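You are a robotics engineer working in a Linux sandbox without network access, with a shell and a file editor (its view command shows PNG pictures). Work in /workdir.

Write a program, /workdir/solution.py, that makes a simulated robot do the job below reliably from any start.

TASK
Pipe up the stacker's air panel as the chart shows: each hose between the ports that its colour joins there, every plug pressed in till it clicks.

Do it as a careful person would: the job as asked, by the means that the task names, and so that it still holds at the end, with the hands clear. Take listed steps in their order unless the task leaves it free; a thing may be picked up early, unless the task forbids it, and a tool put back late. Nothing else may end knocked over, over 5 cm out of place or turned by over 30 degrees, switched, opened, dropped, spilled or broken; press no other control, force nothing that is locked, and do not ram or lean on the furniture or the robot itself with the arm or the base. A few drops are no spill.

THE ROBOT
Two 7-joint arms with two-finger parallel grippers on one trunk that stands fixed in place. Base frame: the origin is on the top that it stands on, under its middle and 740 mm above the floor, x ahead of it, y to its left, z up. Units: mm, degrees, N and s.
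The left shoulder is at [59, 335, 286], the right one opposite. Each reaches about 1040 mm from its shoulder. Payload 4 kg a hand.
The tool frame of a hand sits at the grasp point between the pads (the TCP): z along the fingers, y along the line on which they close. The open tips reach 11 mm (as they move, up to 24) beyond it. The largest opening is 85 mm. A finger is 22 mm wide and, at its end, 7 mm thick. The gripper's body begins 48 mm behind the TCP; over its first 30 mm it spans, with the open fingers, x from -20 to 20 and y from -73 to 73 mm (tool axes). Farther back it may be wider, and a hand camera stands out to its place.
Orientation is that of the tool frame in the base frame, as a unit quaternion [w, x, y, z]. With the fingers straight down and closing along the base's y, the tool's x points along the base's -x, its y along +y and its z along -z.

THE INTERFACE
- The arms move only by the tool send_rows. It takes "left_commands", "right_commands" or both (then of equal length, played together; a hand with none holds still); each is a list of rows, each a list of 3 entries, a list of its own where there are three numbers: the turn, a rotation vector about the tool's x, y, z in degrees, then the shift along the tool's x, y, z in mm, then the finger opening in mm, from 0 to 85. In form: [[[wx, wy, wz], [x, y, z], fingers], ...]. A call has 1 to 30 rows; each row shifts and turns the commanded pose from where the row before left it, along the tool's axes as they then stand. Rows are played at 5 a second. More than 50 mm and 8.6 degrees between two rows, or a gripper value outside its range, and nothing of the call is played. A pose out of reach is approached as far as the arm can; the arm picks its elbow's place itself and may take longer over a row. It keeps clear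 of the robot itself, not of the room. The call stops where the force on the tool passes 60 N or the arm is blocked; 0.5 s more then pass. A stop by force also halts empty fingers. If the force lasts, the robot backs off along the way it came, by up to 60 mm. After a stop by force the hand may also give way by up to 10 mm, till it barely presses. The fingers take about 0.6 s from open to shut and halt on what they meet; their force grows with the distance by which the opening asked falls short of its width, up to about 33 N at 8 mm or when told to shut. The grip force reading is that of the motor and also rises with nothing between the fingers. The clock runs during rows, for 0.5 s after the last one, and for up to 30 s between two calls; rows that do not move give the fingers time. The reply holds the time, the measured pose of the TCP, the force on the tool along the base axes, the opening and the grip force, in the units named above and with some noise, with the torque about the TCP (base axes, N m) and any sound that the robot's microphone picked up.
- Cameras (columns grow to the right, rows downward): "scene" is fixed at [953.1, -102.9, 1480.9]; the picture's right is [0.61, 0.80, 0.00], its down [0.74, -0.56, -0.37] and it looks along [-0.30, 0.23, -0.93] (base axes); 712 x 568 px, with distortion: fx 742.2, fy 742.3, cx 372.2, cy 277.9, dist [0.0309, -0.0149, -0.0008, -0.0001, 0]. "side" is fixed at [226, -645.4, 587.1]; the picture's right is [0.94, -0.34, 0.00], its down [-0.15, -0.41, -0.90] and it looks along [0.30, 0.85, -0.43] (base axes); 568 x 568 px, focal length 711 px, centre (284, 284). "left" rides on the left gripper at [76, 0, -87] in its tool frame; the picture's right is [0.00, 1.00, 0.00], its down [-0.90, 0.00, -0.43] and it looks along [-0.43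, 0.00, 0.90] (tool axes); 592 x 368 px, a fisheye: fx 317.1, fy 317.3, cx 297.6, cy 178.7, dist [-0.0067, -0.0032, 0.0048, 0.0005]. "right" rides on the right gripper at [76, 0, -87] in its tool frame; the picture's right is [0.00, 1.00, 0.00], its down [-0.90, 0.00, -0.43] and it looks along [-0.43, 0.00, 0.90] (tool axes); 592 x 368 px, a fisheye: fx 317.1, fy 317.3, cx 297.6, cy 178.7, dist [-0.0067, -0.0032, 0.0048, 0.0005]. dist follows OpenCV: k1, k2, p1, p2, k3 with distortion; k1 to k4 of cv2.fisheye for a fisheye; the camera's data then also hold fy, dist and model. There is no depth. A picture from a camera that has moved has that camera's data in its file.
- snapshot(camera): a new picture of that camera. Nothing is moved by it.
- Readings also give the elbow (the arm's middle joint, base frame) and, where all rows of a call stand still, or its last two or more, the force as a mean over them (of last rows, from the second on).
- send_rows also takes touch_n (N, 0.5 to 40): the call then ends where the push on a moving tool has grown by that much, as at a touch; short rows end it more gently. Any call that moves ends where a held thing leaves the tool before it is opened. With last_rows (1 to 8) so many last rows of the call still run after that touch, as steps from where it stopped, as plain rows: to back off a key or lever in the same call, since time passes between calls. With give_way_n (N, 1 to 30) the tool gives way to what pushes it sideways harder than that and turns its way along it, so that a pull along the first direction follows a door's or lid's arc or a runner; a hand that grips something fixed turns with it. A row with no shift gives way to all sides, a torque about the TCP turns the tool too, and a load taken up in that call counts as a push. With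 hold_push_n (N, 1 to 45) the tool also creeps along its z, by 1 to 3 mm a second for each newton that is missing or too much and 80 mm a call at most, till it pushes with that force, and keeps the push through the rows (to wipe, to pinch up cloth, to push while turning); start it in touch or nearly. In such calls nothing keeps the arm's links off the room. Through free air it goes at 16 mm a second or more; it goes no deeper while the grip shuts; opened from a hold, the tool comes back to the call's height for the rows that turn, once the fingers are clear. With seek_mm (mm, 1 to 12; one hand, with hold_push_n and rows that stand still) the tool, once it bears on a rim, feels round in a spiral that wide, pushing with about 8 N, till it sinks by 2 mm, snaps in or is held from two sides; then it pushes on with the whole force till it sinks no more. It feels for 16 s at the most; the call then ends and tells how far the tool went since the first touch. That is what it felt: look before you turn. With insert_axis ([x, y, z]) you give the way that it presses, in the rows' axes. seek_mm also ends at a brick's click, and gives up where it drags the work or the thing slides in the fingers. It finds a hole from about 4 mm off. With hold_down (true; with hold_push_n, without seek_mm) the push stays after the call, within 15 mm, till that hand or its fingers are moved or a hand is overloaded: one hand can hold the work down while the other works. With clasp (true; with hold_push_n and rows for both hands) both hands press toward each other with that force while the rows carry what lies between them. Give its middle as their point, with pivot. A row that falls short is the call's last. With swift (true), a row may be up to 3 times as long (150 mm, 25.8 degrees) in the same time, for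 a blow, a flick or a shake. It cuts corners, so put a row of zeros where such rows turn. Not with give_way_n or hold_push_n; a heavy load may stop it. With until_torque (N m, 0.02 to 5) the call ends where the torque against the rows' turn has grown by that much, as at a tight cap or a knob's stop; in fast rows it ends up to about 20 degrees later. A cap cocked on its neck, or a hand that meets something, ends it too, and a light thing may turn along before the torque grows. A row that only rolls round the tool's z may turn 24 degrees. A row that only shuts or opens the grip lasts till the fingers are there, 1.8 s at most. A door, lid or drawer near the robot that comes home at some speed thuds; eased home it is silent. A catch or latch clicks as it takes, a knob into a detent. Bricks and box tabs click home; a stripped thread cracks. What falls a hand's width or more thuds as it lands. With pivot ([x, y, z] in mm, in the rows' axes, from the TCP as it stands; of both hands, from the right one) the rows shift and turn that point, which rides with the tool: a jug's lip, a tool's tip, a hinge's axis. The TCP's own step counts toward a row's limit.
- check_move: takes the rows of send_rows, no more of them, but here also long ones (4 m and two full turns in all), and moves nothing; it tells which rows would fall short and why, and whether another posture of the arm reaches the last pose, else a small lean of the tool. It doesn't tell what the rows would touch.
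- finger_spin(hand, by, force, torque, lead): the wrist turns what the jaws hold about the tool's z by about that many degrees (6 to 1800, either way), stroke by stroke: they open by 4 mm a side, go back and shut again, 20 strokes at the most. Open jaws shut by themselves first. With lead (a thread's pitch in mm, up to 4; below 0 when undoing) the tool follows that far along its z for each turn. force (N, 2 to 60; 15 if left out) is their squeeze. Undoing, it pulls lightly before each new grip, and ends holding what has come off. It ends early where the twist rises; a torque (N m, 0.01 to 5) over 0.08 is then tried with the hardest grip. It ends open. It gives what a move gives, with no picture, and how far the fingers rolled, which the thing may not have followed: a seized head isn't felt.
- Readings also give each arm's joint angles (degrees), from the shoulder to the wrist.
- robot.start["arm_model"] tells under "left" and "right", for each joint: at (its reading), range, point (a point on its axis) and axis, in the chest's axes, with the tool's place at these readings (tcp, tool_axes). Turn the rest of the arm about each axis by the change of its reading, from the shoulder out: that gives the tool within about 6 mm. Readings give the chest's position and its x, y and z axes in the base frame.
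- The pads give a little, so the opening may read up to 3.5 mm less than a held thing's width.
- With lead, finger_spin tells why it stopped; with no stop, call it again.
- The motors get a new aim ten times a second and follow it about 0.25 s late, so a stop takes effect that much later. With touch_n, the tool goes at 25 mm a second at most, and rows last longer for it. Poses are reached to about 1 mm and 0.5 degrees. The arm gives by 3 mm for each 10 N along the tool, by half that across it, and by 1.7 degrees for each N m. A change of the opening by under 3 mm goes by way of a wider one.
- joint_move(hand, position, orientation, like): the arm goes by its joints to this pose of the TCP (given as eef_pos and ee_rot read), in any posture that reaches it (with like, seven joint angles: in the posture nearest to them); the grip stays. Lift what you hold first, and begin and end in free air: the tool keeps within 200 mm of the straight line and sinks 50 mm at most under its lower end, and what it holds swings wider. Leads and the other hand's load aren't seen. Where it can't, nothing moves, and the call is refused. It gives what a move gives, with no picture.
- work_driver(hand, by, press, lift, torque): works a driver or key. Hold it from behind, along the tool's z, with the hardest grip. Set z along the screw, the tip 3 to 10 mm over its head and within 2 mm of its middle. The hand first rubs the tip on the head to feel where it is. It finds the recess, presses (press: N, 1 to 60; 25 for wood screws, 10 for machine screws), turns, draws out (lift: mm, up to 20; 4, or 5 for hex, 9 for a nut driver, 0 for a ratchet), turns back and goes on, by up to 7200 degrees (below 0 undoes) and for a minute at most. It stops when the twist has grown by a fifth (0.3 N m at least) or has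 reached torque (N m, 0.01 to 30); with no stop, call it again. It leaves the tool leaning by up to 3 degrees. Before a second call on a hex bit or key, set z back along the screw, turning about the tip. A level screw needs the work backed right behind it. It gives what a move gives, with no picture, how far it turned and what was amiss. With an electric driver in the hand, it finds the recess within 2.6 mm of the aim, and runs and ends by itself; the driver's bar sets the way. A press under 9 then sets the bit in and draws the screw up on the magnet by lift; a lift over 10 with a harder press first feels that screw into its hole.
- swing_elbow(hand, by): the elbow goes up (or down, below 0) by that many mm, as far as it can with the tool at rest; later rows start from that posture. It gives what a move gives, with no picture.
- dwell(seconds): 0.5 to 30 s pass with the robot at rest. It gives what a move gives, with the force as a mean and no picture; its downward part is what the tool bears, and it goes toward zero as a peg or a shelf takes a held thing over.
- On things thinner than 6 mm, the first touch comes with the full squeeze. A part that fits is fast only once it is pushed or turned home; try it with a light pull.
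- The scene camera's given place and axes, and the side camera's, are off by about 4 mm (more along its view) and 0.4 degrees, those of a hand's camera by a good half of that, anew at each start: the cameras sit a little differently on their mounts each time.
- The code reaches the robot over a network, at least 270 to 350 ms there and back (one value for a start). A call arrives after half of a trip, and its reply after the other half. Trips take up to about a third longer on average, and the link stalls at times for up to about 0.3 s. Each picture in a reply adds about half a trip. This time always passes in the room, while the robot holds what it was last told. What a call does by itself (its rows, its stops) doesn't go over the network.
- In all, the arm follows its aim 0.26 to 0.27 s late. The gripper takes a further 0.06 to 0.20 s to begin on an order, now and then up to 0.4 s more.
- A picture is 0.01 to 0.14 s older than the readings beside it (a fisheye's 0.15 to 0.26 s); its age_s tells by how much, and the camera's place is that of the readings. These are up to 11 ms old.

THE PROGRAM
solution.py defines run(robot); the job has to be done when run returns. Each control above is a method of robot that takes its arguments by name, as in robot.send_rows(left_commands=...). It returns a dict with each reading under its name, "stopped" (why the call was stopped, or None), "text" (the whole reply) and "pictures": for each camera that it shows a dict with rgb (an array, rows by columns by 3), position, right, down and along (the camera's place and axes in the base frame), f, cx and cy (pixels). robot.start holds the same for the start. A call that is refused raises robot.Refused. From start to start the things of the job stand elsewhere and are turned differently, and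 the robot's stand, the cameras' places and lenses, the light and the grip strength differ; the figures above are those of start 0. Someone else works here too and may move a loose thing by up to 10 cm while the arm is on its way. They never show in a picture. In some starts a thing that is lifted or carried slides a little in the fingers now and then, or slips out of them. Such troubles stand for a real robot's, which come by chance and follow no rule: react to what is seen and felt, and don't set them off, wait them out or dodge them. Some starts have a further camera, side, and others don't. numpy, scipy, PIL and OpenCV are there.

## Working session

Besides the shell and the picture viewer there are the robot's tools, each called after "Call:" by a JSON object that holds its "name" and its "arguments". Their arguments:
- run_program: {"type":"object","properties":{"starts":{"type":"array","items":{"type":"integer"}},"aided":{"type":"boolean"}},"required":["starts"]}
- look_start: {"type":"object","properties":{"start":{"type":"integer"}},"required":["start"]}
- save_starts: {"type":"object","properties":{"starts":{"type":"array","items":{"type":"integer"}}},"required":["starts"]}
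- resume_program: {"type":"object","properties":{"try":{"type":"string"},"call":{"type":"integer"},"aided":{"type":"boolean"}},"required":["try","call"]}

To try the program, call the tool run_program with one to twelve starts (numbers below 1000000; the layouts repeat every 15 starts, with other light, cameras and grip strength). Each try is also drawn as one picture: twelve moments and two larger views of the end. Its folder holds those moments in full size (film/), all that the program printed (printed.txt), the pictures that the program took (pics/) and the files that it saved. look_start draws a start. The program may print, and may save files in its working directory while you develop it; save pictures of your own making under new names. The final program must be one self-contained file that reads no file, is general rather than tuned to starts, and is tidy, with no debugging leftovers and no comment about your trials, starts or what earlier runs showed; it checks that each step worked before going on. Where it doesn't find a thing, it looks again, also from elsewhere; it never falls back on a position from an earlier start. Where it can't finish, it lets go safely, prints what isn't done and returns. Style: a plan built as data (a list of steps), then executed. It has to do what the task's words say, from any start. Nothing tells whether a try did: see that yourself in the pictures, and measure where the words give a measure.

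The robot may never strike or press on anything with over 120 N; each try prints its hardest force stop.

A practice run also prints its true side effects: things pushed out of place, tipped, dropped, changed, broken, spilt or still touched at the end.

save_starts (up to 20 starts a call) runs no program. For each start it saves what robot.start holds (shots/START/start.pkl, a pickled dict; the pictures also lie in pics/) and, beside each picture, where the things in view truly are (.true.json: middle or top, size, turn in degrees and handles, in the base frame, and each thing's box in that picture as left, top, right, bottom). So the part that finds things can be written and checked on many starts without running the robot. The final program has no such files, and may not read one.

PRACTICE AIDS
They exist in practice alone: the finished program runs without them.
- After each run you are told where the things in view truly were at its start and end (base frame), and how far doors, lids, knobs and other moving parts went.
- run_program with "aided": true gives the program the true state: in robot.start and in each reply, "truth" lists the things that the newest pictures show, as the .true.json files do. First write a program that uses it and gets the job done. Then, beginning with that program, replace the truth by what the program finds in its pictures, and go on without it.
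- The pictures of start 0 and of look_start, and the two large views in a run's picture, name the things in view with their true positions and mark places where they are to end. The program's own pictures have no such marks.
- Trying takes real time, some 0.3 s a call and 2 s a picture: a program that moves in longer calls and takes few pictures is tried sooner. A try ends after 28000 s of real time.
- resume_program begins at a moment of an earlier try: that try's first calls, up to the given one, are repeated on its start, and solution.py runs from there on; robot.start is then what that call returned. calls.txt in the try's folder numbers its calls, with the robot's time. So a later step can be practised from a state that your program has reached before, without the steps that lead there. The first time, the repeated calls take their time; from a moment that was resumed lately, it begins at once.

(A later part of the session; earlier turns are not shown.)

```bash
cd /workdir/dev; cat src/80_job.py
```

```text
# ---------------------------------------------------------------- the job

PATIENCE = 3000.0  # the time after which no step is tried again


class Job:
    """Fits the hoses with the hand that the scout uses."""

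    def __init__(self, robot):
        self.rig, self.room = Rig(robot), Room()
        self.pilot = Pilot(self.rig, self.room)
        self.planner = Planner(self.rig, self.room, self.pilot)
        self.scout = Scout(self.rig, self.room, self.pilot)
        self.tried = None  # the handling under way, as it was planned
        self.work = None   # the same while the fingers are at the plug, with the grip as it was found to be
        self.misses = dict.fromkeys(COLOURS, 0)  # how often in a row the fingers didn't get a plug

    @property
    def hand(self):
        return self.scout.hand

    @property
    def overdue(self):
        return self.rig.now["time"] > PATIENCE

    @property
    def holding(self):
        if self.work is None or self.rig.opening[self.hand] > 0:
            return False
        return (13.5 if self.work.port else 1.5) < self.rig.width(self.hand) < 17.5

    @property
    def held(self):
        """The frame of the plug in the fingers."""
        return self.rig.pose(self.hand) * self.work.grip.inverse()

    def take(self, option):
        """Closes the fingers on a plug, after a last look at it from close by."""
        rig, hand, hose = self.rig, option.hand, self.room.hoses[option.plug.colour]
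        self.tried = option
        self.misses[hose.colour] += 1
        self.scout.use(hand)
        if abs(rig.width(hand) - OPENING) > 3:
            rig.stay(hand, opening=OPENING)
        self.pilot.take_stock(hand)
        self.pilot.travel(hand, *option.stands)
        tool = option.start * option.grip
        away = rig.pose(hand).p - tool.p
        if norm(away) > 100 and rig.move(hand, tool.shifted(75 * unit(away)), mm=10, touch_n=8):
            raise Setback(f"the hand met something on its way to the {hose.colour} plug")
        plug = option.plug if option.plug.port else self.last_look(hose, option.plug)
        if option.back > ROOT_LENGTH:
            trace_hose(self.scout.views[-6:], hose)
        straight = hose.straightened(plug, option.back)
        if norm(straight.at(-option.back) - option.start.points([0, 0, -option.back])) > 25:
            raise Setback(f"the {hose.colour} hose isn't where it was")
        place = Pose(straight.middle, frame(straight.axis, option.start.R[:, 0]))
        if option.back and option.start.points([0, 0, -option.back])[2] < 20:
            place = place.shifted(((option.start * option.grip).p - (place * option.grip).p) * UP)
        self.work = replace(option, plug=plug, start=place)
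        self.reach_in(place * option.grip, self.planner.openings(self.work))
        rig.stay(hand, opening=0)
        if not self.holding:
            raise Setback(f"the fingers closed to {rig.width(hand):.0f} mm, not on the {hose.colour} plug")
        self.misses[hose.colour] = 0
        inside, flat = rig.pose(hand).inverse() * place, np.array([1, 0, 1])
        self.work.grip = Pose(inside.p * flat, frame(inside.R[:, 2] * flat, inside.R[:, 0] * flat)).inverse()

    def last_look(self, hose, expected):
        """The plug as it is seen now; one that hangs from an arch may be hidden, as long as it isn't seen elsewhere."""
        seen = self.scout.refresh(hose)
        plug = min(seen, key=lambda plug: norm(plug.middle - expected.middle), default=None)
        if (plug and norm(plug.middle - expected.middle) < 14 and angle_between(plug.axis, expected.axis) < 16
                and (len(plug.views) > 1 or plug.flat)):
            return plug
        if hose.seated and not any(plug.match > CLEAR_MATCH for plug in seen):
            hose.plugs = hose.seated + [expected]
            return expected
        raise Setback(f"the {hose.colour} plug isn't where it was")

    def reach_in(self, tool, openings):
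        """Brings the open fingers round a plug, with one opening after the other, and at last shoves a close neighbour aside."""
        rig, hand = self.rig, self.hand
        near = tool.shifted(22 * unit(rig.pose(hand).p - tool.p))

        def short():
            return norm(rig.pose(hand).p - tool.p)

        for opening in openings:
            if not rig.move(hand, near, mm=8, opening=opening, touch_n=12):
                rig.move(hand, tool, mm=4, touch_n=6 if opening == OPENING else 10)
            if short() < 4.3:
                return
        if short() < 13 and self.work.plug.lying:
            rig.stay(hand, opening=OPENING + 4)
            rig.move(hand, tool, mm=3, touch_n=6)
        if short() >= 4.3:
            raise Setback(f"the fingers met something on their way to the {self.work.plug.colour} plug")

    def carry(self, *frames, **options):
        """Takes the held plug straight through these frames."""
        stopped = self.rig.move(self.hand, *(pose * self.work.grip for pose in frames), **options)
        if stopped or not self.holding:
            raise Setback(f"carrying the {self.work.plug.colour} plug failed: {stopped or 'it left the fingers'}")

    def fly(self):
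        """Takes the held plug, with the whole hose hanging from it, to high over where it is to end."""
        self.pilot.take_stock(self.hand, self.work.plug.colour)
        self.pilot.travel(self.hand, *self.planner.over(self.work), functools.partial(self.planner.load_cost, self.work))
        if not self.holding:
            raise Setback(f"the {self.work.plug.colour} plug left the fingers")

    def turn_for(self, other, above, reluctance, unease=0):
        """Flies a held first plug from this frame to a better way of seating it, if its partner's place calls for one; tells so."""
        work = self.work
        if other is not None:
            work.bend = wrap(bearing(other.middle - self.held.p) - bearing(self.held.R[:, 0]))
        port, end = work.port, work.end
        if not self.planner.turn_to_land(work, reluctance, unease):
            return False
        self.carry(above, mm=12)
        try:
            self.fly()
        except Unreachable:
            work.port, work.end = port, end
            self.fly()
        return True

    def line_up(self):
        """Brings a first plug to just over its port, turned so that the other plug comes down on free ground."""
        work, colour = self.work, self.work.plug.colour
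        self.fly()
        for _ in range(3):
            hanging = self.scout.hanging(colour, self.held.p)
            if not self.turn_for(hanging, self.held, 0.4):
                break
        doubtful = not hanging and self.planner.tangles[colour] < 2
        if doubtful and self.rig.weigh(self.hand) > 1.35 * HOSE_WEIGHT:
            self.planner.tangles[colour] += 1
            raise Setback(f"something hangs on the {colour} hose")
        for attempt in range(3):
            above = self.held
            self.carry(work.end.shifted(HOVER * UP), mm=12)
            landed = self.scout.partner(colour, self.held.p, 45)
            if doubtful and not landed:
                self.planner.tangles[colour] += 1
                self.carry(above, mm=12)
                raise Setback(f"the other end of the {colour} hose doesn't hang free")
            perched = landed and (landed.middle[2] > 39 or angle_between(landed.axis, -UP) > 28)
            if not landed or not self.turn_for(landed, above, 6 if attempt < 2 else BLOCKED, 14 * perched):
                break

    def push_home(self, aim, seek):
        """From just over its port, presses the held plug in at this frame, harder and harder; tells whether it clicked."""
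        rig, hand, work, snaps = self.rig, self.hand, self.work, self.rig.snaps

        def height():
            return self.held.p[2] - aim.p[2]

        def hopeful():
            return rig.snaps == snaps and self.holding and norm((self.held.p - aim.p)[:2]) < 10.5

        def press():
            for push in (16, 22, 28):
                if hopeful() and height() > -5:
                    on_rim = height() > (NIPPLE_LENGTH - 3.5 if push == 16 else 5)
                    rig.press(hand, push, seek if on_rim else None)
            rig.press(hand, 2)

        rig.move(hand, aim.shifted((NIPPLE_LENGTH + 4) * UP) * work.grip, mm=4, touch_n=8)
        rig.move(hand, aim.shifted(3 * UP) * work.grip, mm=2, touch_n=5)
        press()
        if hopeful() and -5 < height() < 5 and norm((self.held.p - aim.p)[:2]) < 5:
            self.grip_higher()
            press()
        return rig.snaps > snaps

    def grip_higher(self):
        """Takes a new hold farther up a plug that is nearly home, as the pads may be resting on the port."""
        rig, hand, work = self.rig, self.hand, self.work
        rig.stay(hand, opening=NARROW_OPENING)
        rig.move(hand, work.end.shifted(7 * UP) * work.grip, mm=3, touch_n=8)
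        rig.stay(hand, opening=0)
        work.grip = work.end.shifted(2 * UP).inverse() * rig.pose(hand)

    def press_in(self):
        """Seats the plug that is held just over its port, and lets go of it."""
        work, hose = self.work, self.room.hoses[self.work.plug.colour]
        for seek, nearer in ((5, 0), (6, 5), (9, 0)):
            clicked = self.push_home(work.end.shifted(nearer * work.end.R[:, 0]), seek)
            if clicked or not self.holding:
                break
            self.carry(self.held.shifted(NIPPLE_LENGTH * UP), work.end.shifted(HOVER * UP), mm=3)
        else:
            raise Setback(f"the {hose.colour} plug didn't click into {work.port}")
        plug = self.room.seated(hose.colour, work.port)
        hose.plugs = [plug] + hose.seated if hose.seated else self.planner.hanging(plug, bearing(work.end.R[:, 0]) + work.bend).plugs
        hose.path = None
        self.let_go(OPENING)
        if not clicked or self.scout.gaping(self.scout.look(), plug):
            plug.port, plug.match = None, GUESSED
            raise Setback(f"the {hose.colour} plug isn't in {work.port}")

    def set_down(self, end):
        """Lowers the held plug to this frame, or till it rests on something, and lets go of it."""
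        self.rig.move(self.hand, end * self.work.grip, mm=4, touch_n=5)
        hose, plug = self.room.hoses[self.work.plug.colour], self.work.plug
        if hose.seated:
            hose.plugs, hose.path = hose.seated + [Plug(hose.colour, end.p, end.R[:, 2], GUESSED)], None
        elif end is not self.work.start:
            lying = Pose(end.p * [1, 1, 0] + SLEEVE_RADIUS * UP, frame(end.R[:, 2] * [1, 1, 0], UP))
            hose.plugs, hose.path = Hose.laid(hose.colour, lying, int(self.work.bend > 0)).plugs, None
            self.planner.staged[hose.colour].append(end.p)
        self.let_go(WIDE_OPENING if plug.lying and not hose.seated else OPENING)

    def let_go(self, opening):
        self.work = self.tried = None
        self.scout.views = []
        self.rig.stay(self.hand, opening=opening)
        self.pilot.back_off(self.hand)

    def shift(self, move):
        self.take(move)
        if move.bend is None:
            self.carry(*move.way, mm=10, touch_n=9)
        else:
            self.carry(*move.way, mm=12)
            self.fly()
            self.carry(move.end.shifted(14 * UP), mm=12)
        self.set_down(move.end)

    def prepare(self, hose, plan, remedy):
        """Finds a hose's loose plugs and a good way to seat one, first moving it as the remedy says if there is none."""
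        for attempt in range(4):
            self.scout.locate(hose)
            option = plan(hose, fussy=attempt < 2)
            if attempt == 3 or option is not None and self.misses[hose.colour] % 4 < 2:
                break
            move = remedy(hose)
            if move is None:
                option = option or plan(hose, fussy=False)
                break
            self.shift(move)
        if option is None:
            raise Stuck(f"no {hose.colour} plug can be taken as it lies")
        return option

    def seat_first(self, hose):
        self.take(self.prepare(hose, self.planner.first_plug, self.planner.staging))
        self.carry(*self.work.way, mm=15)
        self.line_up()
        self.press_in()

    def seat_second(self, hose):
        self.take(self.prepare(hose, self.planner.second_plug, self.planner.shifting))
        self.carry(self.work.start.shifted(15 * UP), mm=8)
        self.planner.snags[hose.colour] += 1
        self.carry(*self.work.way, mm=10, touch_n=9)
        self.planner.snags[hose.colour] = 0
        self.press_in()
        trace_hose([self.scout.look(), self.scout.scene()], hose)

    def press_again(self, hose, plug):
        option = self.planner.pressing(hose, plug)
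        if option is None:
            raise Stuck(f"the plug in {plug.port} may be unlatched, and can't be reached")
        self.take(option)
        for push in (16, 22, 2):
            self.rig.press(self.hand, push)
        plug.tugged = False
        self.let_go(OPENING)

    def stand_aside(self, hose):
        """Sees to it that the loose plug of a hose that is to wait stands out of the way."""
        self.scout.locate(hose)
        move = self.planner.shifting(hose) if self.planner.badly_placed(hose) else None
        if move is not None:
            self.shift(move)
            self.scout.locate(hose)

    def fit(self, colour, plugs=2):
        """Goes on with a hose till so many of its plugs are seated."""
        hose = self.room.hoses[colour]
        if self.rig.pops:
            self.scout.check_ports()
        if plugs == 2:
            self.planner.pauses.pop(colour, None)
        if not hose.seated:
            self.seat_first(hose)
        if len(hose.seated) < 2:
            self.seat_second(hose) if plugs == 2 else self.stand_aside(hose)
        for plug in hose.seated:
            if plug.tugged and plugs == 2:
                self.press_again(hose, plug)

    def put_back(self):
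        """Takes a held second plug back the way it came."""
        work = self.work
        passed = work.way[:np.argmin([norm(pose.p - self.held.p) for pose in [work.start, *work.way]])]
        if passed:
            self.carry(*passed[::-1], work.start.shifted(HOVER * UP), mm=12)
        self.set_down(work.start)

    def lay_down(self):
        """Lays a hose that is held by one plug on a free part of the bench."""
        work, hose = self.work, self.room.hoses[self.work.plug.colour]
        if norm(self.held.p - work.start.p) < 30:
            return self.set_down(work.start)
        self.rig.move(self.hand, self.rig.pose(self.hand).shifted(max(0, LIFT + 45 - self.held.p[2]) * UP), mm=15)
        self.pilot.take_stock(carried=hose.colour)
        places = self.planner.places(work.plug, hose, int(work.bend > 0))
        for end, _ in self.planner.put_downs(*places, self.hand, work.grip, 30)[::3]:
            work.end, work.port = end, None
            with contextlib.suppress(Unreachable):
                self.fly()
                self.carry(end.shifted(14 * UP), mm=12)
                return self.set_down(end)

    def recover(self):
        """Frees the hand after a setback, and no longer trusts what was known of the hose's loose plugs."""
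        if self.tried is None:
            return
        hose, grip = self.room.hoses[self.tried.plug.colour], self.tried.grip
        self.planner.shunned += [self.tried.start * grip] + ([self.work.end * grip] if self.holding else [])
        self.tried = None
        if self.holding and not self.work.plug.port:
            with contextlib.suppress(Setback):
                self.put_back() if hose.seated else self.lay_down()
        if self.holding and not hose.seated:
            tool = self.rig.pose(self.hand)
            self.rig.move(self.hand, tool.shifted(-tool.p[2] * UP), mm=5, touch_n=4)
        hose.plugs = hose.seated + [Plug(hose.colour, plug.middle, plug.axis, GUESSED) for plug in hose.loose]
        if self.work is not None:
            self.let_go(OPENING)

    def clear_hands(self):
        self.pilot.park(self.hand)


@dataclass
class Step:
    what: str
    action: object
    arguments: tuple = ()
    tries: int = 3


def execute(job, plan):
    """Does the steps in turn, each again after a setback; returns those that stay undone."""
    undone = []
    for step in plan:
        for attempt in itertools.count(1):
            try:
                step.action(*step.arguments)
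                break
            except Setback as setback:
                print(f"{step.what}: {setback}")
                with contextlib.suppress(Setback):
                    job.recover()
                if attempt == step.tries or isinstance(setback, Stuck) or job.overdue:
                    undone.append(step.what)
                    break
    return undone


def run(robot):
    job = Job(robot)
    scout, hoses = job.scout, job.room.hoses
    for step in [Step("find the panel", scout.find_panel), Step("read the chart", scout.read_chart),
                 Step("survey the ports", scout.survey_ports), Step("find the hoses", scout.find_hoses)]:
        if execute(job, [step]):
            print(f"Not done: no hose is fitted, as the robot couldn't {step.what}.")
            return
    turns = job.planner.order()
    for _ in range(4):
        execute(job, [Step(f"fit the {colour} hose", job.fit, (colour, plugs), tries=6) for colour, plugs in turns]
                + [Step("check the ports", scout.check_ports)])
        turns = [(colour, 2) for colour, hose in hoses.items() if not hose.fitted]
        if not turns or job.overdue:
            break
    undone = [f"fit the {colour} hose" for colour, _ in turns] + execute(job, [Step("clear the hands", job.clear_hands)])
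    print("Not done: " + "; ".join(undone) if undone else "All hoses are in.")
```

```bash
cd /workdir/dev; cat src/70_plan.py
```

```text
# ---------------------------------------------------------------- choosing how to hold and seat a plug

TILTS = np.arange(35.0, 76.0, 10.0)   # of the fingers toward the nipple, from square to the plug
PICK_TILTS = 3                        # of these, so many suit a plug that lies on the bench
ROLLS = np.arange(0.0, 360.0, 15.0)   # the sides of a plug that the hand may come from
BENDS = (-102.0, 102.0)               # from that side round to the other plug, as a hose hangs if it isn't twisted
NARROW_OPENING, OPENING, WIDE_OPENING = 23.0, 32.0, 48.0
HOVER = NIPPLE_LENGTH + 12.0          # over its seat, where a plug is held before it is pressed in
LIFT = 165.0                          # at which a hose hangs free of the panel from a plug that is held nipple down
STEP_HEIGHT = 100.0                   # at which a plug passes over the ports and under the arches
BACKS = (0, 18, 45, 75, 105)          # how far behind a plug its hose may be held to move it
HURDLE_GAPS = np.array([12, 30, 55])  # by which a plug's middle may pass over another hose
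HASTES = np.array([1, 0.45, 2.2])     # for a plug that turns evenly, early or late on its way
STAGING_COST = 14.0                   # of laying a hose out anew before it is picked up
TANGLE_COST = 60.0                    # of lifting a hose so that it brings another one along
PAUSE_COST = 3.0                      # of leaving a hose half fitted for a while
HAND_COSTS = np.array([0.0, 2.0])


def grip_pose(tilt, depth, side=1, back=0.0):
    """The tool in a plug's frame; side 1 has the camera at the nipple's end.

    The pads' tips go this deep past the axis and stay 4 mm short of the port, or that much farther back.
    """
    t = np.radians(np.asarray(tilt, float))[..., None]
    z, along = np.cos(t) * [-1, 0, 0] + np.sin(t) * UP, np.sin(t) * [1, 0, 0] + np.cos(t) * UP
    place = np.where(t < 0, -2.0, SLEEVE_HALF - 4 - 22 * np.cos(t)).clip(-9) - np.asarray(back)[..., None]
    corner = np.multiply.outer(depth, [-1, 0, 0]) + place * UP
    return Pose(corner + np.where(t < 0, -11, 11) * along - 23.5 * z, frame(z, np.asarray(side)[..., None] * along))


def grip_depth(plug):
    return 7.0 if plug.lying else 9.5


def cheapest(costs, most):
    """The indices of the lowest costs that aren't blocked, lowest first."""
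    order = np.argsort(costs, None)[:most]
    return zip(*np.unravel_index(order[costs.ravel()[order] < BLOCKED], costs.shape))


def strain(swing, twist, side):
    """The cost of swinging an arch round its seated plug, and of turning the other plug beyond that.

    The hand starts at this angle from under the arch; if it is turned past there, the hose is wound round it.
    """
    return 3 * (swing / 100) ** 4 + 3 * (twist / 90) ** 2 + 3 * (twist / 110) ** 6 + 80 * (side * (side + twist) < 0)


def at_angles(costs, angles):
    """Costs that are given at even steps round the compass, for these angles."""
    return np.interp(angles, np.linspace(0, 360, len(costs), endpoint=False), costs, period=360)


@dataclass
class Handling:
    """One way to take a plug and bring it somewhere."""
    hand: str
    plug: Plug
    start: Pose             # the plug's frame as it is taken
    grip: Pose              # the tool in that frame
    way: list               # the frames that it then passes in straight lines
    cost: float
    end: Pose               # the plug's frame where it is let go
    port: str = None        # None if it is only set down elsewhere
    bend: float = None      # for a hose that is to hang free: the compass angle from the frame's x to the other plug
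    back: float = 0.0       # how far behind the plug its hose is held
    prospects: dict = None  # for a first plug, by port: the costs of its rolls and of the other plug's landings
    stands: tuple = None    # postures to come in from, with their costs and tool poses


class Planner:
    """Weighs the ways to hold plugs, by hand, tilt and roll, against what is in the way."""

    def __init__(self, rig, room, pilot):
        self.rig, self.room, self.pilot = rig, room, pilot
        self.shunned = []  # tool poses of handlings that failed
        self.staged = {colour: [] for colour in COLOURS}  # where each hose has been laid out
        self.tangles = dict.fromkeys(COLOURS, 0)  # how often a hose was laid down again as it didn't hang free
        self.snags = dict.fromkeys(COLOURS, 0)    # how often in a row it caught as its second plug was carried
        self.kept = {}
        self.pauses = {}   # for a hose that waits half fitted: its first port, and the hose that is fitted meanwhile

    def hard_cost(self, tools, opening=OPENING):
        """The cost of the hand's nearness to bench, panel, chart and robot."""
        spheres = hand_spheres(opening)
        points = tools.points(spheres[:, :3])
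        bench = self.room.bench_gap(points) - spheres[:, 3]
        pads, rest = bench[..., :PADS].min(-1), bench[..., PADS:].min(-1)
        blocks = np.where(points[..., :PADS, 2] > 16, bench[..., :PADS], np.inf).min(-1)
        far = (self.room.far_gap(points) - spheres[:, 3]).min(-1)
        cost = 2 * shortfall(pads, 3) + 9 * shortfall(blocks, 4) + 10 * shortfall(rest, 14) + 14 * shortfall(far, 45)
        return cost + BLOCKED * ((pads < -1.5) | (rest < 1) | (far < 8))

    @staticmethod
    def soft_cost(tools, cloud, lifts=(45, 90, 145, 205)):
        """The cost of the hand's nearness to hoses at these poses, as it backs off, and above them."""
        spheres = hand_spheres(OPENING)
        ways = [tools.backed(back) for back in (0, 35, 70)] + [tools.shifted(lift * UP) for lift in lifts]
        touch = np.max([cloud.cost(way.points(spheres[:, :3]), spheres[:, 3], 14).clip(0, 30) for way in ways[:4]], 0)
        return touch + snag_cost(np.min([cloud.clearance(way) for way in ways], 0))

    def reach_costs(self, tools):
        """The cost of the best posture of each arm for each pose."""
        costs = np.full((len(HANDS), len(tools.p)), BLOCKED)
        for cost, hand in zip(costs, HANDS):
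            index, q = self.rig.arms[hand].postures(tools)
            np.minimum.at(cost, index, self.pilot.posture_cost(hand, q, hoses=False))
            cost += self.stretch_cost(hand, tools).clip(0, 15)
        return costs + HAND_COSTS[:, None]

    def rate(self, tools, own, clouds):
        """Costs by (what is in the way, hand, pose): first what is always there, then each cloud."""
        costs = np.zeros((1 + len(clouds), len(HANDS), len(tools.p)))
        costs[0] = self.hard_cost(tools) + sum(
            8 * shortfall(norm(tools.p - old.p) / 40 + norm(turn_of(old.R.T @ tools.R)) / 50, 1) for old in self.shunned)
        free = np.flatnonzero(costs[0, 0] < BLOCKED)
        costs[0][:, free] += self.reach_costs(tools[free])
        free = np.flatnonzero(costs[0].min(0) < BLOCKED)
        if len(free):
            costs[0][:, free] += self.soft_cost(tools[free], own, [])
            for cost, cloud in zip(costs[1:], clouds):
                cost[:, free] = self.soft_cost(tools[free], cloud)
        return costs

    def holds(self, plug, hose, clouds):
        """The costs of holding this plug of this hose, by (what is in the way, hand, tilt, roll)."""
        tilt, roll = grid(TILTS, ROLLS)
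        tools = plug.frames(roll) * grip_pose(tilt, grip_depth(plug))
        costs = self.rate(tools, Cloud(hose.beads(plug)), clouds)
        costs[0] += np.abs(tilt - 52) / 12 + (4 * (wrap(roll) / 15) ** 2 if plug.middle[2] < 20 and plug.lying else 0)
        for anchor in hose.seated:
            if anchor is not plug and not plug.lying:
                costs[0] += 30 * ramp(np.abs(wrap(roll - bearing(anchor.middle - plug.middle))), 58, 25)
        return costs.reshape(costs.shape[:2] + (len(TILTS), len(ROLLS)))

    def rough_holds(self, plug, hose):
        """Ways to take a plug, or its hose behind it, only to move it: frames, grips, how far behind, and costs by hand."""
        found = []
        for back in BACKS[:2] if hose.traced is None else BACKS:
            straight = hose.straightened(plug, back)
            height = straight.at(-back)[2] - self.room.ground(straight.at(-back))
            low = straight.lying and height < 14
            tilt, side, roll = grid([-60, -45, -30, -15, 15, 35, 55], [1, -1], [-12, 0, 12] if low else ROLLS[::2])
            depth = np.clip(height - 1, 2, 10) if back else grip_depth(plug)
            starts, grips = straight.frames(roll), grip_pose(tilt, np.full(len(tilt), depth), side, back)
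            costs = self.rate(starts * grips, Cloud(hose.beads(plug, back)), [self.pilot.cloud]).sum(0)
            costs += np.abs(wrap(roll)) / (4 if low else 40) * straight.lying + 0.5 * (side < 0) + 4 * (back > 0) + back / 20
            found.append((starts, grips, np.full(len(tilt), back), costs + 20 * ramp(plug.match, 0.65, 0.4)))
        starts, grips, backs, costs = zip(*found)
        return Pose.joined(starts), Pose.joined(grips), np.concatenate(backs), np.concatenate(costs, 1)

    def openings(self, work):
        """The openings with which to try reaching for a plug in turn: a narrow one fits between close neighbours."""
        pads, hose = hand_spheres(OPENING)[:PADS], self.room.hoses[work.plug.colour]
        others = Cloud(self.room.cloud(hose.colour).beads, hose.beads(work.plug, work.back))
        crowded = others.cost((work.start * work.grip).points(pads[:, :3]), pads[:, 3], 3) > 1.5
        return [NARROW_OPENING] if crowded else [OPENING, NARROW_OPENING]

    def hanging(self, seated, azimuth):
        """The hose as it stands when one plug is seated and the arch points this way."""
        place = seated.middle * [1, 1, 0] + ARCH_SPAN * heading(azimuth)
        place = place + (self.room.ground(place) + SLEEVE_HALF + NIPPLE_LENGTH) * UP
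        return Hose(seated.colour, [seated, Plug(seated.colour, place, -UP, GUESSED)])

    def landing_costs(self, port):
        """By compass angle from a first plug in this port: the risk that the other one lands on, against or behind something."""
        azimuth, off, span = grid(ROLLS, [-6, 0, 6], ARCH_SPAN + np.array([-9, 0, 9]))
        places = self.room.port(port) * [1, 1, 0] + span[:, None] * heading(azimuth + off) + 31 * UP
        gaps = np.minimum(self.room.bench_gap(places) / 14, self.room.far_gap(places) / 35 + 0.34) - SLEEVE_RADIUS / 14
        behind = self.room.panel.local(places)[:, 1] > PORTS["UP"][1] + 15
        return (20 * shortfall(gaps.clip(0), 1) + 8 * behind).reshape(len(ROLLS), -1).mean(1)

    def sweep_cost(self, points):
        """The cost of what a hose that hangs through these points comes near, other than the bench and the panel."""
        return 2 * shortfall(self.room.far_gap(points).min(-1).clip(-30) - 10, 50) + 2 * self.pilot.cloud.cost(points, 12, 35).clip(0, 3)

    @staticmethod
    def drape_cost(work, tools):
        """The cost of tool poses in which the hose that hangs from the fingers would fall over the hand."""
        frames = tools * work.grip.inverse()
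        in_tool = (hang(frames, work.bend)[..., 3:, :] - tools.p[..., None, :]) @ tools.R
        draped = ramp((in_tool @ HAND_HULL[:, :3].T + HAND_HULL[:, 3]).max(-1).min(-1), 10, -25)
        return 3 * draped + ramp(frames.R[..., 2, 0], -0.1, -0.7) + ramp(frames.R[..., 2, 2], 0.3, 0.9)

    def load_cost(self, work, tools):
        """The cost of tool poses by what becomes of the hose that hangs from the fingers."""
        points = hang(tools * work.grip.inverse(), work.bend)
        dragged = shortfall(self.room.bench_gap(points).min(-1).clip(-25), 25)
        overboard = ramp(self.room.edge_gap(points).mean(-1), 60, -30)
        return (self.sweep_cost(points) + self.drape_cost(work, tools) + self.pilot.cloud.hooking(points[..., 0, :], points[..., -1, 2])
                + dragged + 0.6 * overboard + 0.15 * ramp(tools.p[..., 2], 250, 600))

    def hoists(self, work, place, laying):
        """Frames at which a hose hangs just free of the bench, to lift it to from this frame or to lay it down from; with costs."""
        share, inward, more = grid([0, 0.35, 0.7, 1], [0, 70, 140], [0, 60])
        tipped = turn(share[:, None] * turn_of(self.upright(place.R[:, 2]))) @ place.R
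        drop = hang(Pose(0 * tipped[..., 0], tipped), work.bend)[:, -1]
        shift = inward[:, None] * unit((self.rig.arms[work.hand].shoulder - place.p) * [1, 1, 0])
        if laying:
            shift = 0.6 * shift + place.R @ [0, -np.sign(work.bend) * (HAIRPIN_WIDTH + 7), 30] - drop
        tops = Pose((place.p + shift) * [1, 1, 0] + (22 + more - drop[:, 2])[:, None] * UP, tipped)
        way = Pose.joined([place.toward(tops[i], [0.25, 0.5, 0.75, 1]) for i in range(len(share))])
        tools, spheres = way * work.grip, hand_spheres(16)
        costs = (self.hard_cost(tools, 16) + self.stretch_cost(work.hand, tools, 0) + snag_cost(self.pilot.cloud.clearance(tools))
                 + self.pilot.cloud.cost(tools.points(spheres[:, :3]), spheres[:, 3], 14))
        swept = hang(way, work.bend)
        costs += 3 * self.sweep_cost(np.where(swept[..., 2:] > 25, swept, way.p[:, None] + 25 * UP))
        costs = costs.reshape(len(share), -1).max(1) + 6 * self.load_cost(work, tops * work.grip)
        if laying:
            return tops, costs + inward / 15 + more / 60 + 2 * share
        hose = self.room.hoses[work.plug.colour]
        tangled = 2 * bool(hose.under) or self.pilot.cloud.cost(hose.curve(), HOSE_RADIUS, 6) > 0.5
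        return tops, costs + inward / 45 + (tangled * (10 * share + 3 * (more == 0)) if tangled else 0.5 * share + more / 60)

    def arch(self, colour):
        """The hose as it will stand in the end."""
        return Cloud(Hose(colour, [self.room.seated(colour, port) for port in self.room.hoses[colour].ports]).beads())

    def half_arch(self, colour, port):
        """The hose as it stands with one plug in this port and the other away from the panel's middle."""
        seated = self.room.seated(colour, port)
        return Cloud(self.hanging(seated, bearing(seated.middle - self.room.panel.points(PANEL_MIDDLE))).beads())

    def landed_costs(self, seated, clouds):
        """The costs of taking a first plug's partner, by (what is in the way, where it lands, hand, tilt, roll)."""
        landings = []
        for azimuth in ROLLS[::2]:
            hose = self.hanging(seated, azimuth)
            costs = self.holds(hose.plugs[1], hose, clouds)
            drop = np.concatenate([hose.curve()[8::2], hose.plugs[1].middle + np.arange(0, 260, 20)[:, None] * UP])
            costs[0] += 12 * shortfall(self.room.far_gap(drop).min(), 45)
            costs[1:] += np.reshape([10 * cloud.cost(drop, 8, 30) for cloud in clouds], (-1, 1, 1, 1))
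            landings.append(costs)
        return np.stack(landings, 1)

    def carry_costs(self, a, b, clouds):
        """The costs of bringing that partner to seat b, by (what is in the way, where it lands, hand, tilt, roll, new roll)."""
        share, out = np.array([0.2, 0.5, 0.8]), (b.middle - a.middle) * [1, 1, 0]
< truncated lines 240-425 >
...one, ..., None]
        costs[costs > seatings[..., :PICK_TILTS, :].min() + (STAGING_COST if fussy else 60)] = BLOCKED

        def options():
            for end, i, bend, hand, tilt, roll in cheapest(costs, 40):
                plug, port = hose.plugs[end], list(prospects)[i]
                start, seat = plug.frames(rolls[end][hand, tilt]), self.room.seated(hose.colour, port).frames(ROLLS[roll])
                yield Handling(HANDS[hand], plug, start, grip_pose(TILTS[tilt], grip_depth(plug)), [],
                               costs[end, i, bend, hand, tilt, roll], seat, port, BENDS[bend],
                               prospects={name: (first[hand, tilt], finish) for name, (first, finish) in prospects.items()})

        return self.best(options(), 9)

    def turn_to_land(self, work, reluctance, unease):
        """Chooses a held first plug's port and roll anew for where the other plug is; tells whether they change.

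        Reluctance is the cost of any change, unease that of staying about as it is.
        """
        rolls, ports = np.arange(0.0, 360.0, 5.0), list(work.prospects)
        change = np.abs(wrap(rolls - bearing(work.end.R[:, 0])))
        costs = np.array([at_angles(first, rolls) + at_angles(finish, rolls + work.bend) + change / 40 + reluctance * (change > 1)
                          + (4 + reluctance if port != work.port else unease * shortfall(change, 45))
                          for port, (first, finish) in work.prospects.items()])

        def option(i, j):
            seat = self.room.seated(work.plug.colour, ports[i]).frames(rolls[j])
            flight = self.flight_costs(work, self.rig.joints(work.hand)[None], *self.over(work, seat)[:2])[0]
            return costs[i, j] + flight / 2, ports[i], seat

        stay = ports.index(work.port), change.argmin()
        better = [(i, j) for i, j in cheapest(costs, 60) if costs[i, j] < costs[stay]]
        options = [option(*stay)] + [option(i, j) for i, j in better[:3] + better[3::5]]
        best = min(options, key=lambda found: found[0])
        if best is not options[0]:
            _, work.port, work.end = best
        return best is not options[0]

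    @staticmethod
    def upright(axis):
        """The least turn that stands a plug with this axis on its nipple."""
        return turn(unit(np.cross(axis, -UP)) * angle_between(axis, -UP))

    def second_plug(self, hose, fussy):
        """How to seat the plug that hangs from the arch; None if it can't be or, when fussy, is better stood elsewhere."""
        port = next(port for port in hose.ports if port != hose.seated[0].port)
        self.pilot.take_stock(carried=hose.colour)
        anchor, plug, seated = hose.seated[0], hose.loose[0], self.room.seated(hose.colour, port)
        takes = self.holds(plug, hose, [self.pilot.cloud]).sum(0)
        seats = self.holds(seated, Hose(hose.colour, [anchor, seated]), [self.pilot.cloud]).sum(0)
        starts, ends = plug.frames(ROLLS), seated.frames(ROLLS)
        swing = wrap(bearing(seated.middle - anchor.middle) - bearing(plug.middle - anchor.middle))
        rolls = bearing(apply(self.upright(plug.axis), starts.R[..., 0]))[:, None]
        twist, side = wrap(ROLLS - rolls - swing), wrap(rolls - bearing(anchor.middle - plug.middle))
        costs = takes[..., None] + seats[:, :, None] + strain(swing, twist, side)
        if fussy and costs.min() > self.finish_costs(hose).min() + takes.min().clip(0, 5) + 2 * STAGING_COST:
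            return None

        def options():
            for hand, tilt, i, j in cheapest(costs, 60):
                grip = grip_pose(TILTS[tilt], grip_depth(plug))
                way, cost = self.way_round(HANDS[hand], anchor, starts[i], ends[j], swing + twist[i, j], grip)
                yield Handling(HANDS[hand], plug, starts[i], grip, way, costs[hand, tilt, i, j] + cost, ends[j], port)

        return self.best(options(), 14)

    def pressing(self, hose, plug):
        """How to take a seated plug to press it once more, or None."""
        self.pilot.take_stock(carried=hose.colour)
        costs, seats = self.holds(plug, hose, [self.pilot.cloud]).sum(0), plug.frames(ROLLS)
        return self.best((Handling(HANDS[hand], plug, seats[roll], grip_pose(TILTS[tilt], grip_depth(plug), back=3), [seats[roll]],
                                   costs[hand, tilt, roll], seats[roll], plug.port) for hand, tilt, roll in cheapest(costs, 30)), 6)

    def finish_costs(self, hose):
        """The cost of seating a hose's second plug, by the compass angle at which it would stand from the first."""
        return self.outlook(hose)[hose.seated[0].port][1]

    def badly_placed(self, hose):
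        """Whether the plug that hangs from the arch is worth standing elsewhere."""
        self.pilot.take_stock(carried=hose.colour)
        costs = self.finish_costs(hose)
        return at_angles(costs, bearing(hose.loose[0].middle - hose.seated[0].middle)) > costs.min() + 1.5 * STAGING_COST

    def shifting(self, hose):
        """How to take the plug that hangs from the arch out of a bad place and stand it in a better one, or None."""
        self.pilot.take_stock(carried=hose.colour)
        anchor, plug = hose.seated[0], hose.loose[0]
        swings = wrap(ROLLS - bearing(plug.middle - anchor.middle))
        landings = self.finish_costs(hose) + np.abs(swings) / 15
        starts, grips, backs, takes = self.rough_holds(plug, hose)
        options = []
        for (hand, i), (j,) in itertools.product(cheapest(takes, 6), cheapest(landings, 3)):
            yaws = swings[j] + np.array([0, -40, 40])
            ends = Pose(np.tile(self.hanging(anchor, ROLLS[j]).plugs[1].middle, (len(yaws), 1)),
                        spin(UP, yaws) @ self.upright(starts.R[i, :, 2]) @ starts.R[i])
            costs = self.rate(ends * grips[i], Cloud(), [self.pilot.cloud]).sum(0)[hand] + [0, 3, 3]
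            for k, in cheapest(costs, 1):
                way, cost = self.way_round(HANDS[hand], anchor, starts[i], ends[k], yaws[k], grips[i])
                options.append(Handling(HANDS[hand], plug, starts[i], grips[i], way, takes[hand, i] + landings[j] + costs[k] + cost,
                                        ends[k], back=backs[i]))
        return self.best(sorted(options, key=lambda option: option.cost), 6)

    def passing_costs(self, hand, anchor, frames, grip):
        """The costs of these frames for a plug that hangs from an arch: of what it touches, of hard things and of stretching."""
        spheres, others, tools = hand_spheres(16), self.pilot.cloud, frames * grip
        own = Cloud(Hose(anchor.colour, [anchor]).beads(anchor), Hose(anchor.colour, [anchor]).beads()[:30])
        points = tools.points(spheres[:, :3])
        touch = (2 * others.cost(frames.points([[0, 0, s] for s in (20, 0, -25, -60)]), 7, 25)
                 + sum(cloud.cost(points, spheres[:, 3], 14) + snag_cost(cloud.clearance(tools)) for cloud in (others, own)))
        return touch, self.hard_cost(tools, 16), self.stretch_cost(hand, tools, 0)

    def step_out(self, hand, anchor, start, grip):
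        """The frames, if any, through which a plug first goes low down so as to rise clear of the arches, and their cost.

        A hose that has caught on something before is given more room, and then drawn far out.
        """
        side, far = grid(np.arange(-90, 91, 30), [0, 30, 60, 100, 140, 180])
        steps = far[:, None] * heading(bearing(-(start * grip).R[:, 2]) + side)
        low = start.shifted(max(15, STEP_HEIGHT - start.p[2]) * UP)
        radius = norm((low.p + steps - anchor.middle)[:, :2])
        rises, snags = (low.p + steps)[:, None] + np.arange(20, 200, 12)[:, None] * UP, self.snags[anchor.colour]
        costs = (14 * self.pilot.cloud.cost(rises, 7, 55 if snags else 22) + far / 25 + BLOCKED * (radius > 260)
                 + 25 * (snags > 1) * ramp(radius, 220, 100))
        if costs[0] > 1.5:
            passing = sum(self.passing_costs(hand, anchor, low.shifted(np.multiply.outer([0.3, 0.65, 1], steps)), grip)).max(0)
            costs += (passing - passing[0]).clip(0)
        best = costs.argmin() if costs[0] > 1.5 else 0
        return [low, low.shifted(steps[best])] if far[best] else [], costs[best]

    def way_round(self, hand, anchor, start, seat, yaw, grip):
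        """The best way for a plug round the hose's seated end to just over its new seat, and its cost."""
        first, toll = self.step_out(hand, anchor, start, grip)
        share, start, floor = np.linspace(0, 1, 7), [start, *first][-1], max(start.p[2], seat.p[2]) + 40
        out = [(pose.p - anchor.middle) * [1, 1, 0] for pose in (start, seat)]
        angle = bearing(out[0]) + share * wrap(bearing(out[1]) - bearing(out[0]))
        tipped = turn(ramp(share, -0.1, 0.6)[:, None] * turn_of(turn(-yaw * UP) @ seat.R @ start.R.T)) @ start.R
        best, hurdle = (None, np.inf), self.pilot.cloud.hurdle(anchor.middle, seat.p)
        heights = hurdle + HURDLE_GAPS if hurdle > 100 else [115, 160, 205, 245, 280]
        for height, bulge, haste, ends in zip(*grid(heights, [0, -25, 45, 90], HASTES, [0.85, 0.55])):
            radius = norm(out[0]) + share * (norm(out[1]) - norm(out[0])) + bulge * np.sin(np.pi * share)
            level = np.maximum(height * np.array([ends, ends + 0.3, 1, 1, 1, ends + 0.3, ends]).clip(0, 1), floor)
            taut = np.hypot(radius, 1.25 * (level - anchor.middle[2])).max()
            cost = toll + 15 * ramp(taut, 240, 320) ** 2 + height / 200 + abs(bulge) / 200 + 0.5 * (haste != 1) + 1.5 * (ends < 0.8)
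            if taut > 320 or cost > best[1]:
                continue
            places = anchor.middle * [1, 1, 0] + radius[:, None] * heading(angle) + level[:, None] * UP
            way = [Pose(p, R) for p, R in zip(places, spin(UP, yaw * share ** haste) @ tipped)] + [seat.shifted(HOVER * UP)]
            touch, hard, stretch = self.passing_costs(hand, anchor, steps_through([start, *way], 22, 15)[1:], grip)
            best = min(best, (first + way, cost + touch.max() + hard[2:].max() + stretch.max()), key=lambda found: found[1])
        return best

    def wishes(self, hose, side):
        """The best ways to pick up a hose that is laid by a plug from which it turns to this side.

        Each is the hand, the tool's pose in that plug's frame and the cost of the rest.
        """
        costs = self.seating_costs(self.outlook(hose)).min((0, 4))[..., :PICK_TILTS]
        places = [Pose(plug.middle, np.eye(3)) for plug in Hose.laid(hose.colour, Pose(0 * UP, np.eye(3)), side).plugs]
        wishes = [(HANDS[hand], places[end] * grip_pose(TILTS[tilt], 7.0), costs[side ^ end, hand, tilt] + 3 * end)
                  for end, hand, tilt in np.ndindex(costs.shape)]
        wishes.sort(key=lambda wish: wish[2])
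        return [wish for wish in wishes[:6] if wish[2] < wishes[0][2] + 20]

    def places(self, plug, hose, side):
        """Frames in which this plug could lie on the bench for its hose to be picked up well, and their costs."""
        place, wishes = Pose(SLEEVE_RADIUS * UP, frame([1, 0, 0], UP)), self.wishes(hose, side)
        laid = Hose.laid(hose.colour, place, side)
        shape = place.local(np.concatenate([laid.curve()[::3]] + [end.at(np.array([22, -12])) for end in laid.plugs]))
        x, y, yaw = grid(np.arange(-390, 391, 30), np.arange(-390, 391, 30), ROLLS)
        frames = Pose(plug.middle * [1, 1, 0] + np.stack([x, y, SLEEVE_RADIUS + 0 * x], -1), frame(heading(yaw), UP))
        points = frames.points(shape) * [1, 1, 0] + SLEEVE_RADIUS * UP
        outside = self.room.outside(points).max(-1)
        frames, points, outside = (v[outside < 40] for v in (frames, points, outside))
        body = frames.points([[0, 0, 24], [0, 0, 0], [0, 0, -35]])
        ground = self.room.ground(frames.points([(0, y, z) for y in (-28, 28) for z in (-35, 0, 35)]))
        costs = (4 * ramp(outside, 0, 40) + 10 * shortfall(self.room.bench_gap(points + 22 * UP).min(-1), 24)
                 + 20 * shortfall(self.room.far_gap(points).min(-1), 50) + self.pilot.cloud.cost(points, 4, 20).clip(0, 4)
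                 + 8 * self.pilot.cloud.cost(body, 10, 25) + 12 * shortfall(self.room.edge_gap(points).min(-1) - 15, 45)
                 + BLOCKED * (self.room.edge_gap(points).min(-1) < 25) + BLOCKED * (ground.max(-1) > 0))
        costs += norm(frames.p - plug.middle) / 130 + angle_between(frames.R[..., 2], plug.axis) / 80
        costs += sum(7 * shortfall(norm(frames.p - place), 300) for place in self.staged[plug.colour])
        rest = np.array([cost + 2 * self.stretch_cost(hand, frames * tool) for hand, tool, cost in wishes])
        keep = np.argsort(costs + rest.min(0))[:400]
        frames, costs = frames[keep], costs[keep] + np.min(
            [cost[keep] + 2 * self.rate(frames[keep] * tool, Cloud(), [self.pilot.cloud]).sum(0)[HANDS.index(hand)]
             for (hand, tool, _), cost in zip(wishes, rest)], 0)
        return frames[costs < BLOCKED], costs[costs < BLOCKED]

    def stretch_cost(self, hand, tools, lift=LIFT):
        """A quick estimate of how far an arm must stretch to reach these poses and lift from them."""
        spare = np.minimum(self.rig.arms[hand].spare(tools), self.rig.arms[hand].spare(tools.shifted(lift * UP)))
        return 7 * shortfall(spare, 60) + BLOCKED * (spare < LEAST_SPARE)

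    def put_downs(self, frames, costs, hand, grip, most):
        """The best frames in which to let a plug go at these places, its nipple dipped if need be, with their costs."""
        place, dip = grid(np.arange(len(costs)), [0, 15, 30])
        ends = frames[place] * Pose(dip[:, None] * [0.27, 0, 0], spin(np.array([0, -1.0, 0]), dip))
        total = costs[place] + dip / 15 + self.stretch_cost(hand, ends * grip)
        keep = np.argsort(total)[:200]
        total = total[keep] + self.rate(ends[keep] * grip, Cloud(), [self.pilot.cloud]).sum(0)[HANDS.index(hand)]
        return [(ends[keep[i]], total[i]) for i, in cheapest(total, most)]

    def staging(self, hose):
        """How to lay a hose out anew so that it can be picked up at a useful tilt, or None."""
        self.pilot.take_stock(carried=hose.colour)
        options = []
        for plug, burden in zip(hose.plugs, self.burden_costs(hose).ravel()):
            starts, grips, backs, takes = self.rough_holds(plug, hose)
            frames, costs = self.places(plug, hose, hose.side(plug))
            costs += 15 * shortfall(norm(frames.p - plug.middle) + angle_between(frames.R[..., 2], plug.axis), 90) + burden
            for hand, i in cheapest(takes, 6 if len(costs) else 0):
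                options += [Handling(HANDS[hand], plug, starts[i], grips[i], [], takes[hand, i] + cost, end,
                                     bend=BENDS[hose.side(plug)], back=backs[i])
                            for end, cost in self.put_downs(frames, costs, HANDS[hand], grips[i], 9)[::3]]
        return self.best(sorted(options, key=lambda option: option.cost), 10)
```

```bash
cd /workdir/dev; export OMP_NUM_THREADS=1 OPENBLAS_NUM_THREADS=1; for s in 113 116; do echo == $s; cat ../runs/018_start$s/printed.txt | grep -v "^#\|^ " | head -30; done; python3 s5.py 018_start105 018_start106 018_start109 018_start110 018_start111 018_start112 018_start113 018_start115 018_start116 018_start117 018_start125 018_start131 2>&1 | cut -c1-250
```

```text
== 113
real 3912 s, cpu 383 s
Traceback (most recent call last):
TimeoutError: dev limit
== 116
real 3909 s, cpu 284 s
Traceback (most recent call last):
TimeoutError: dev limit
```

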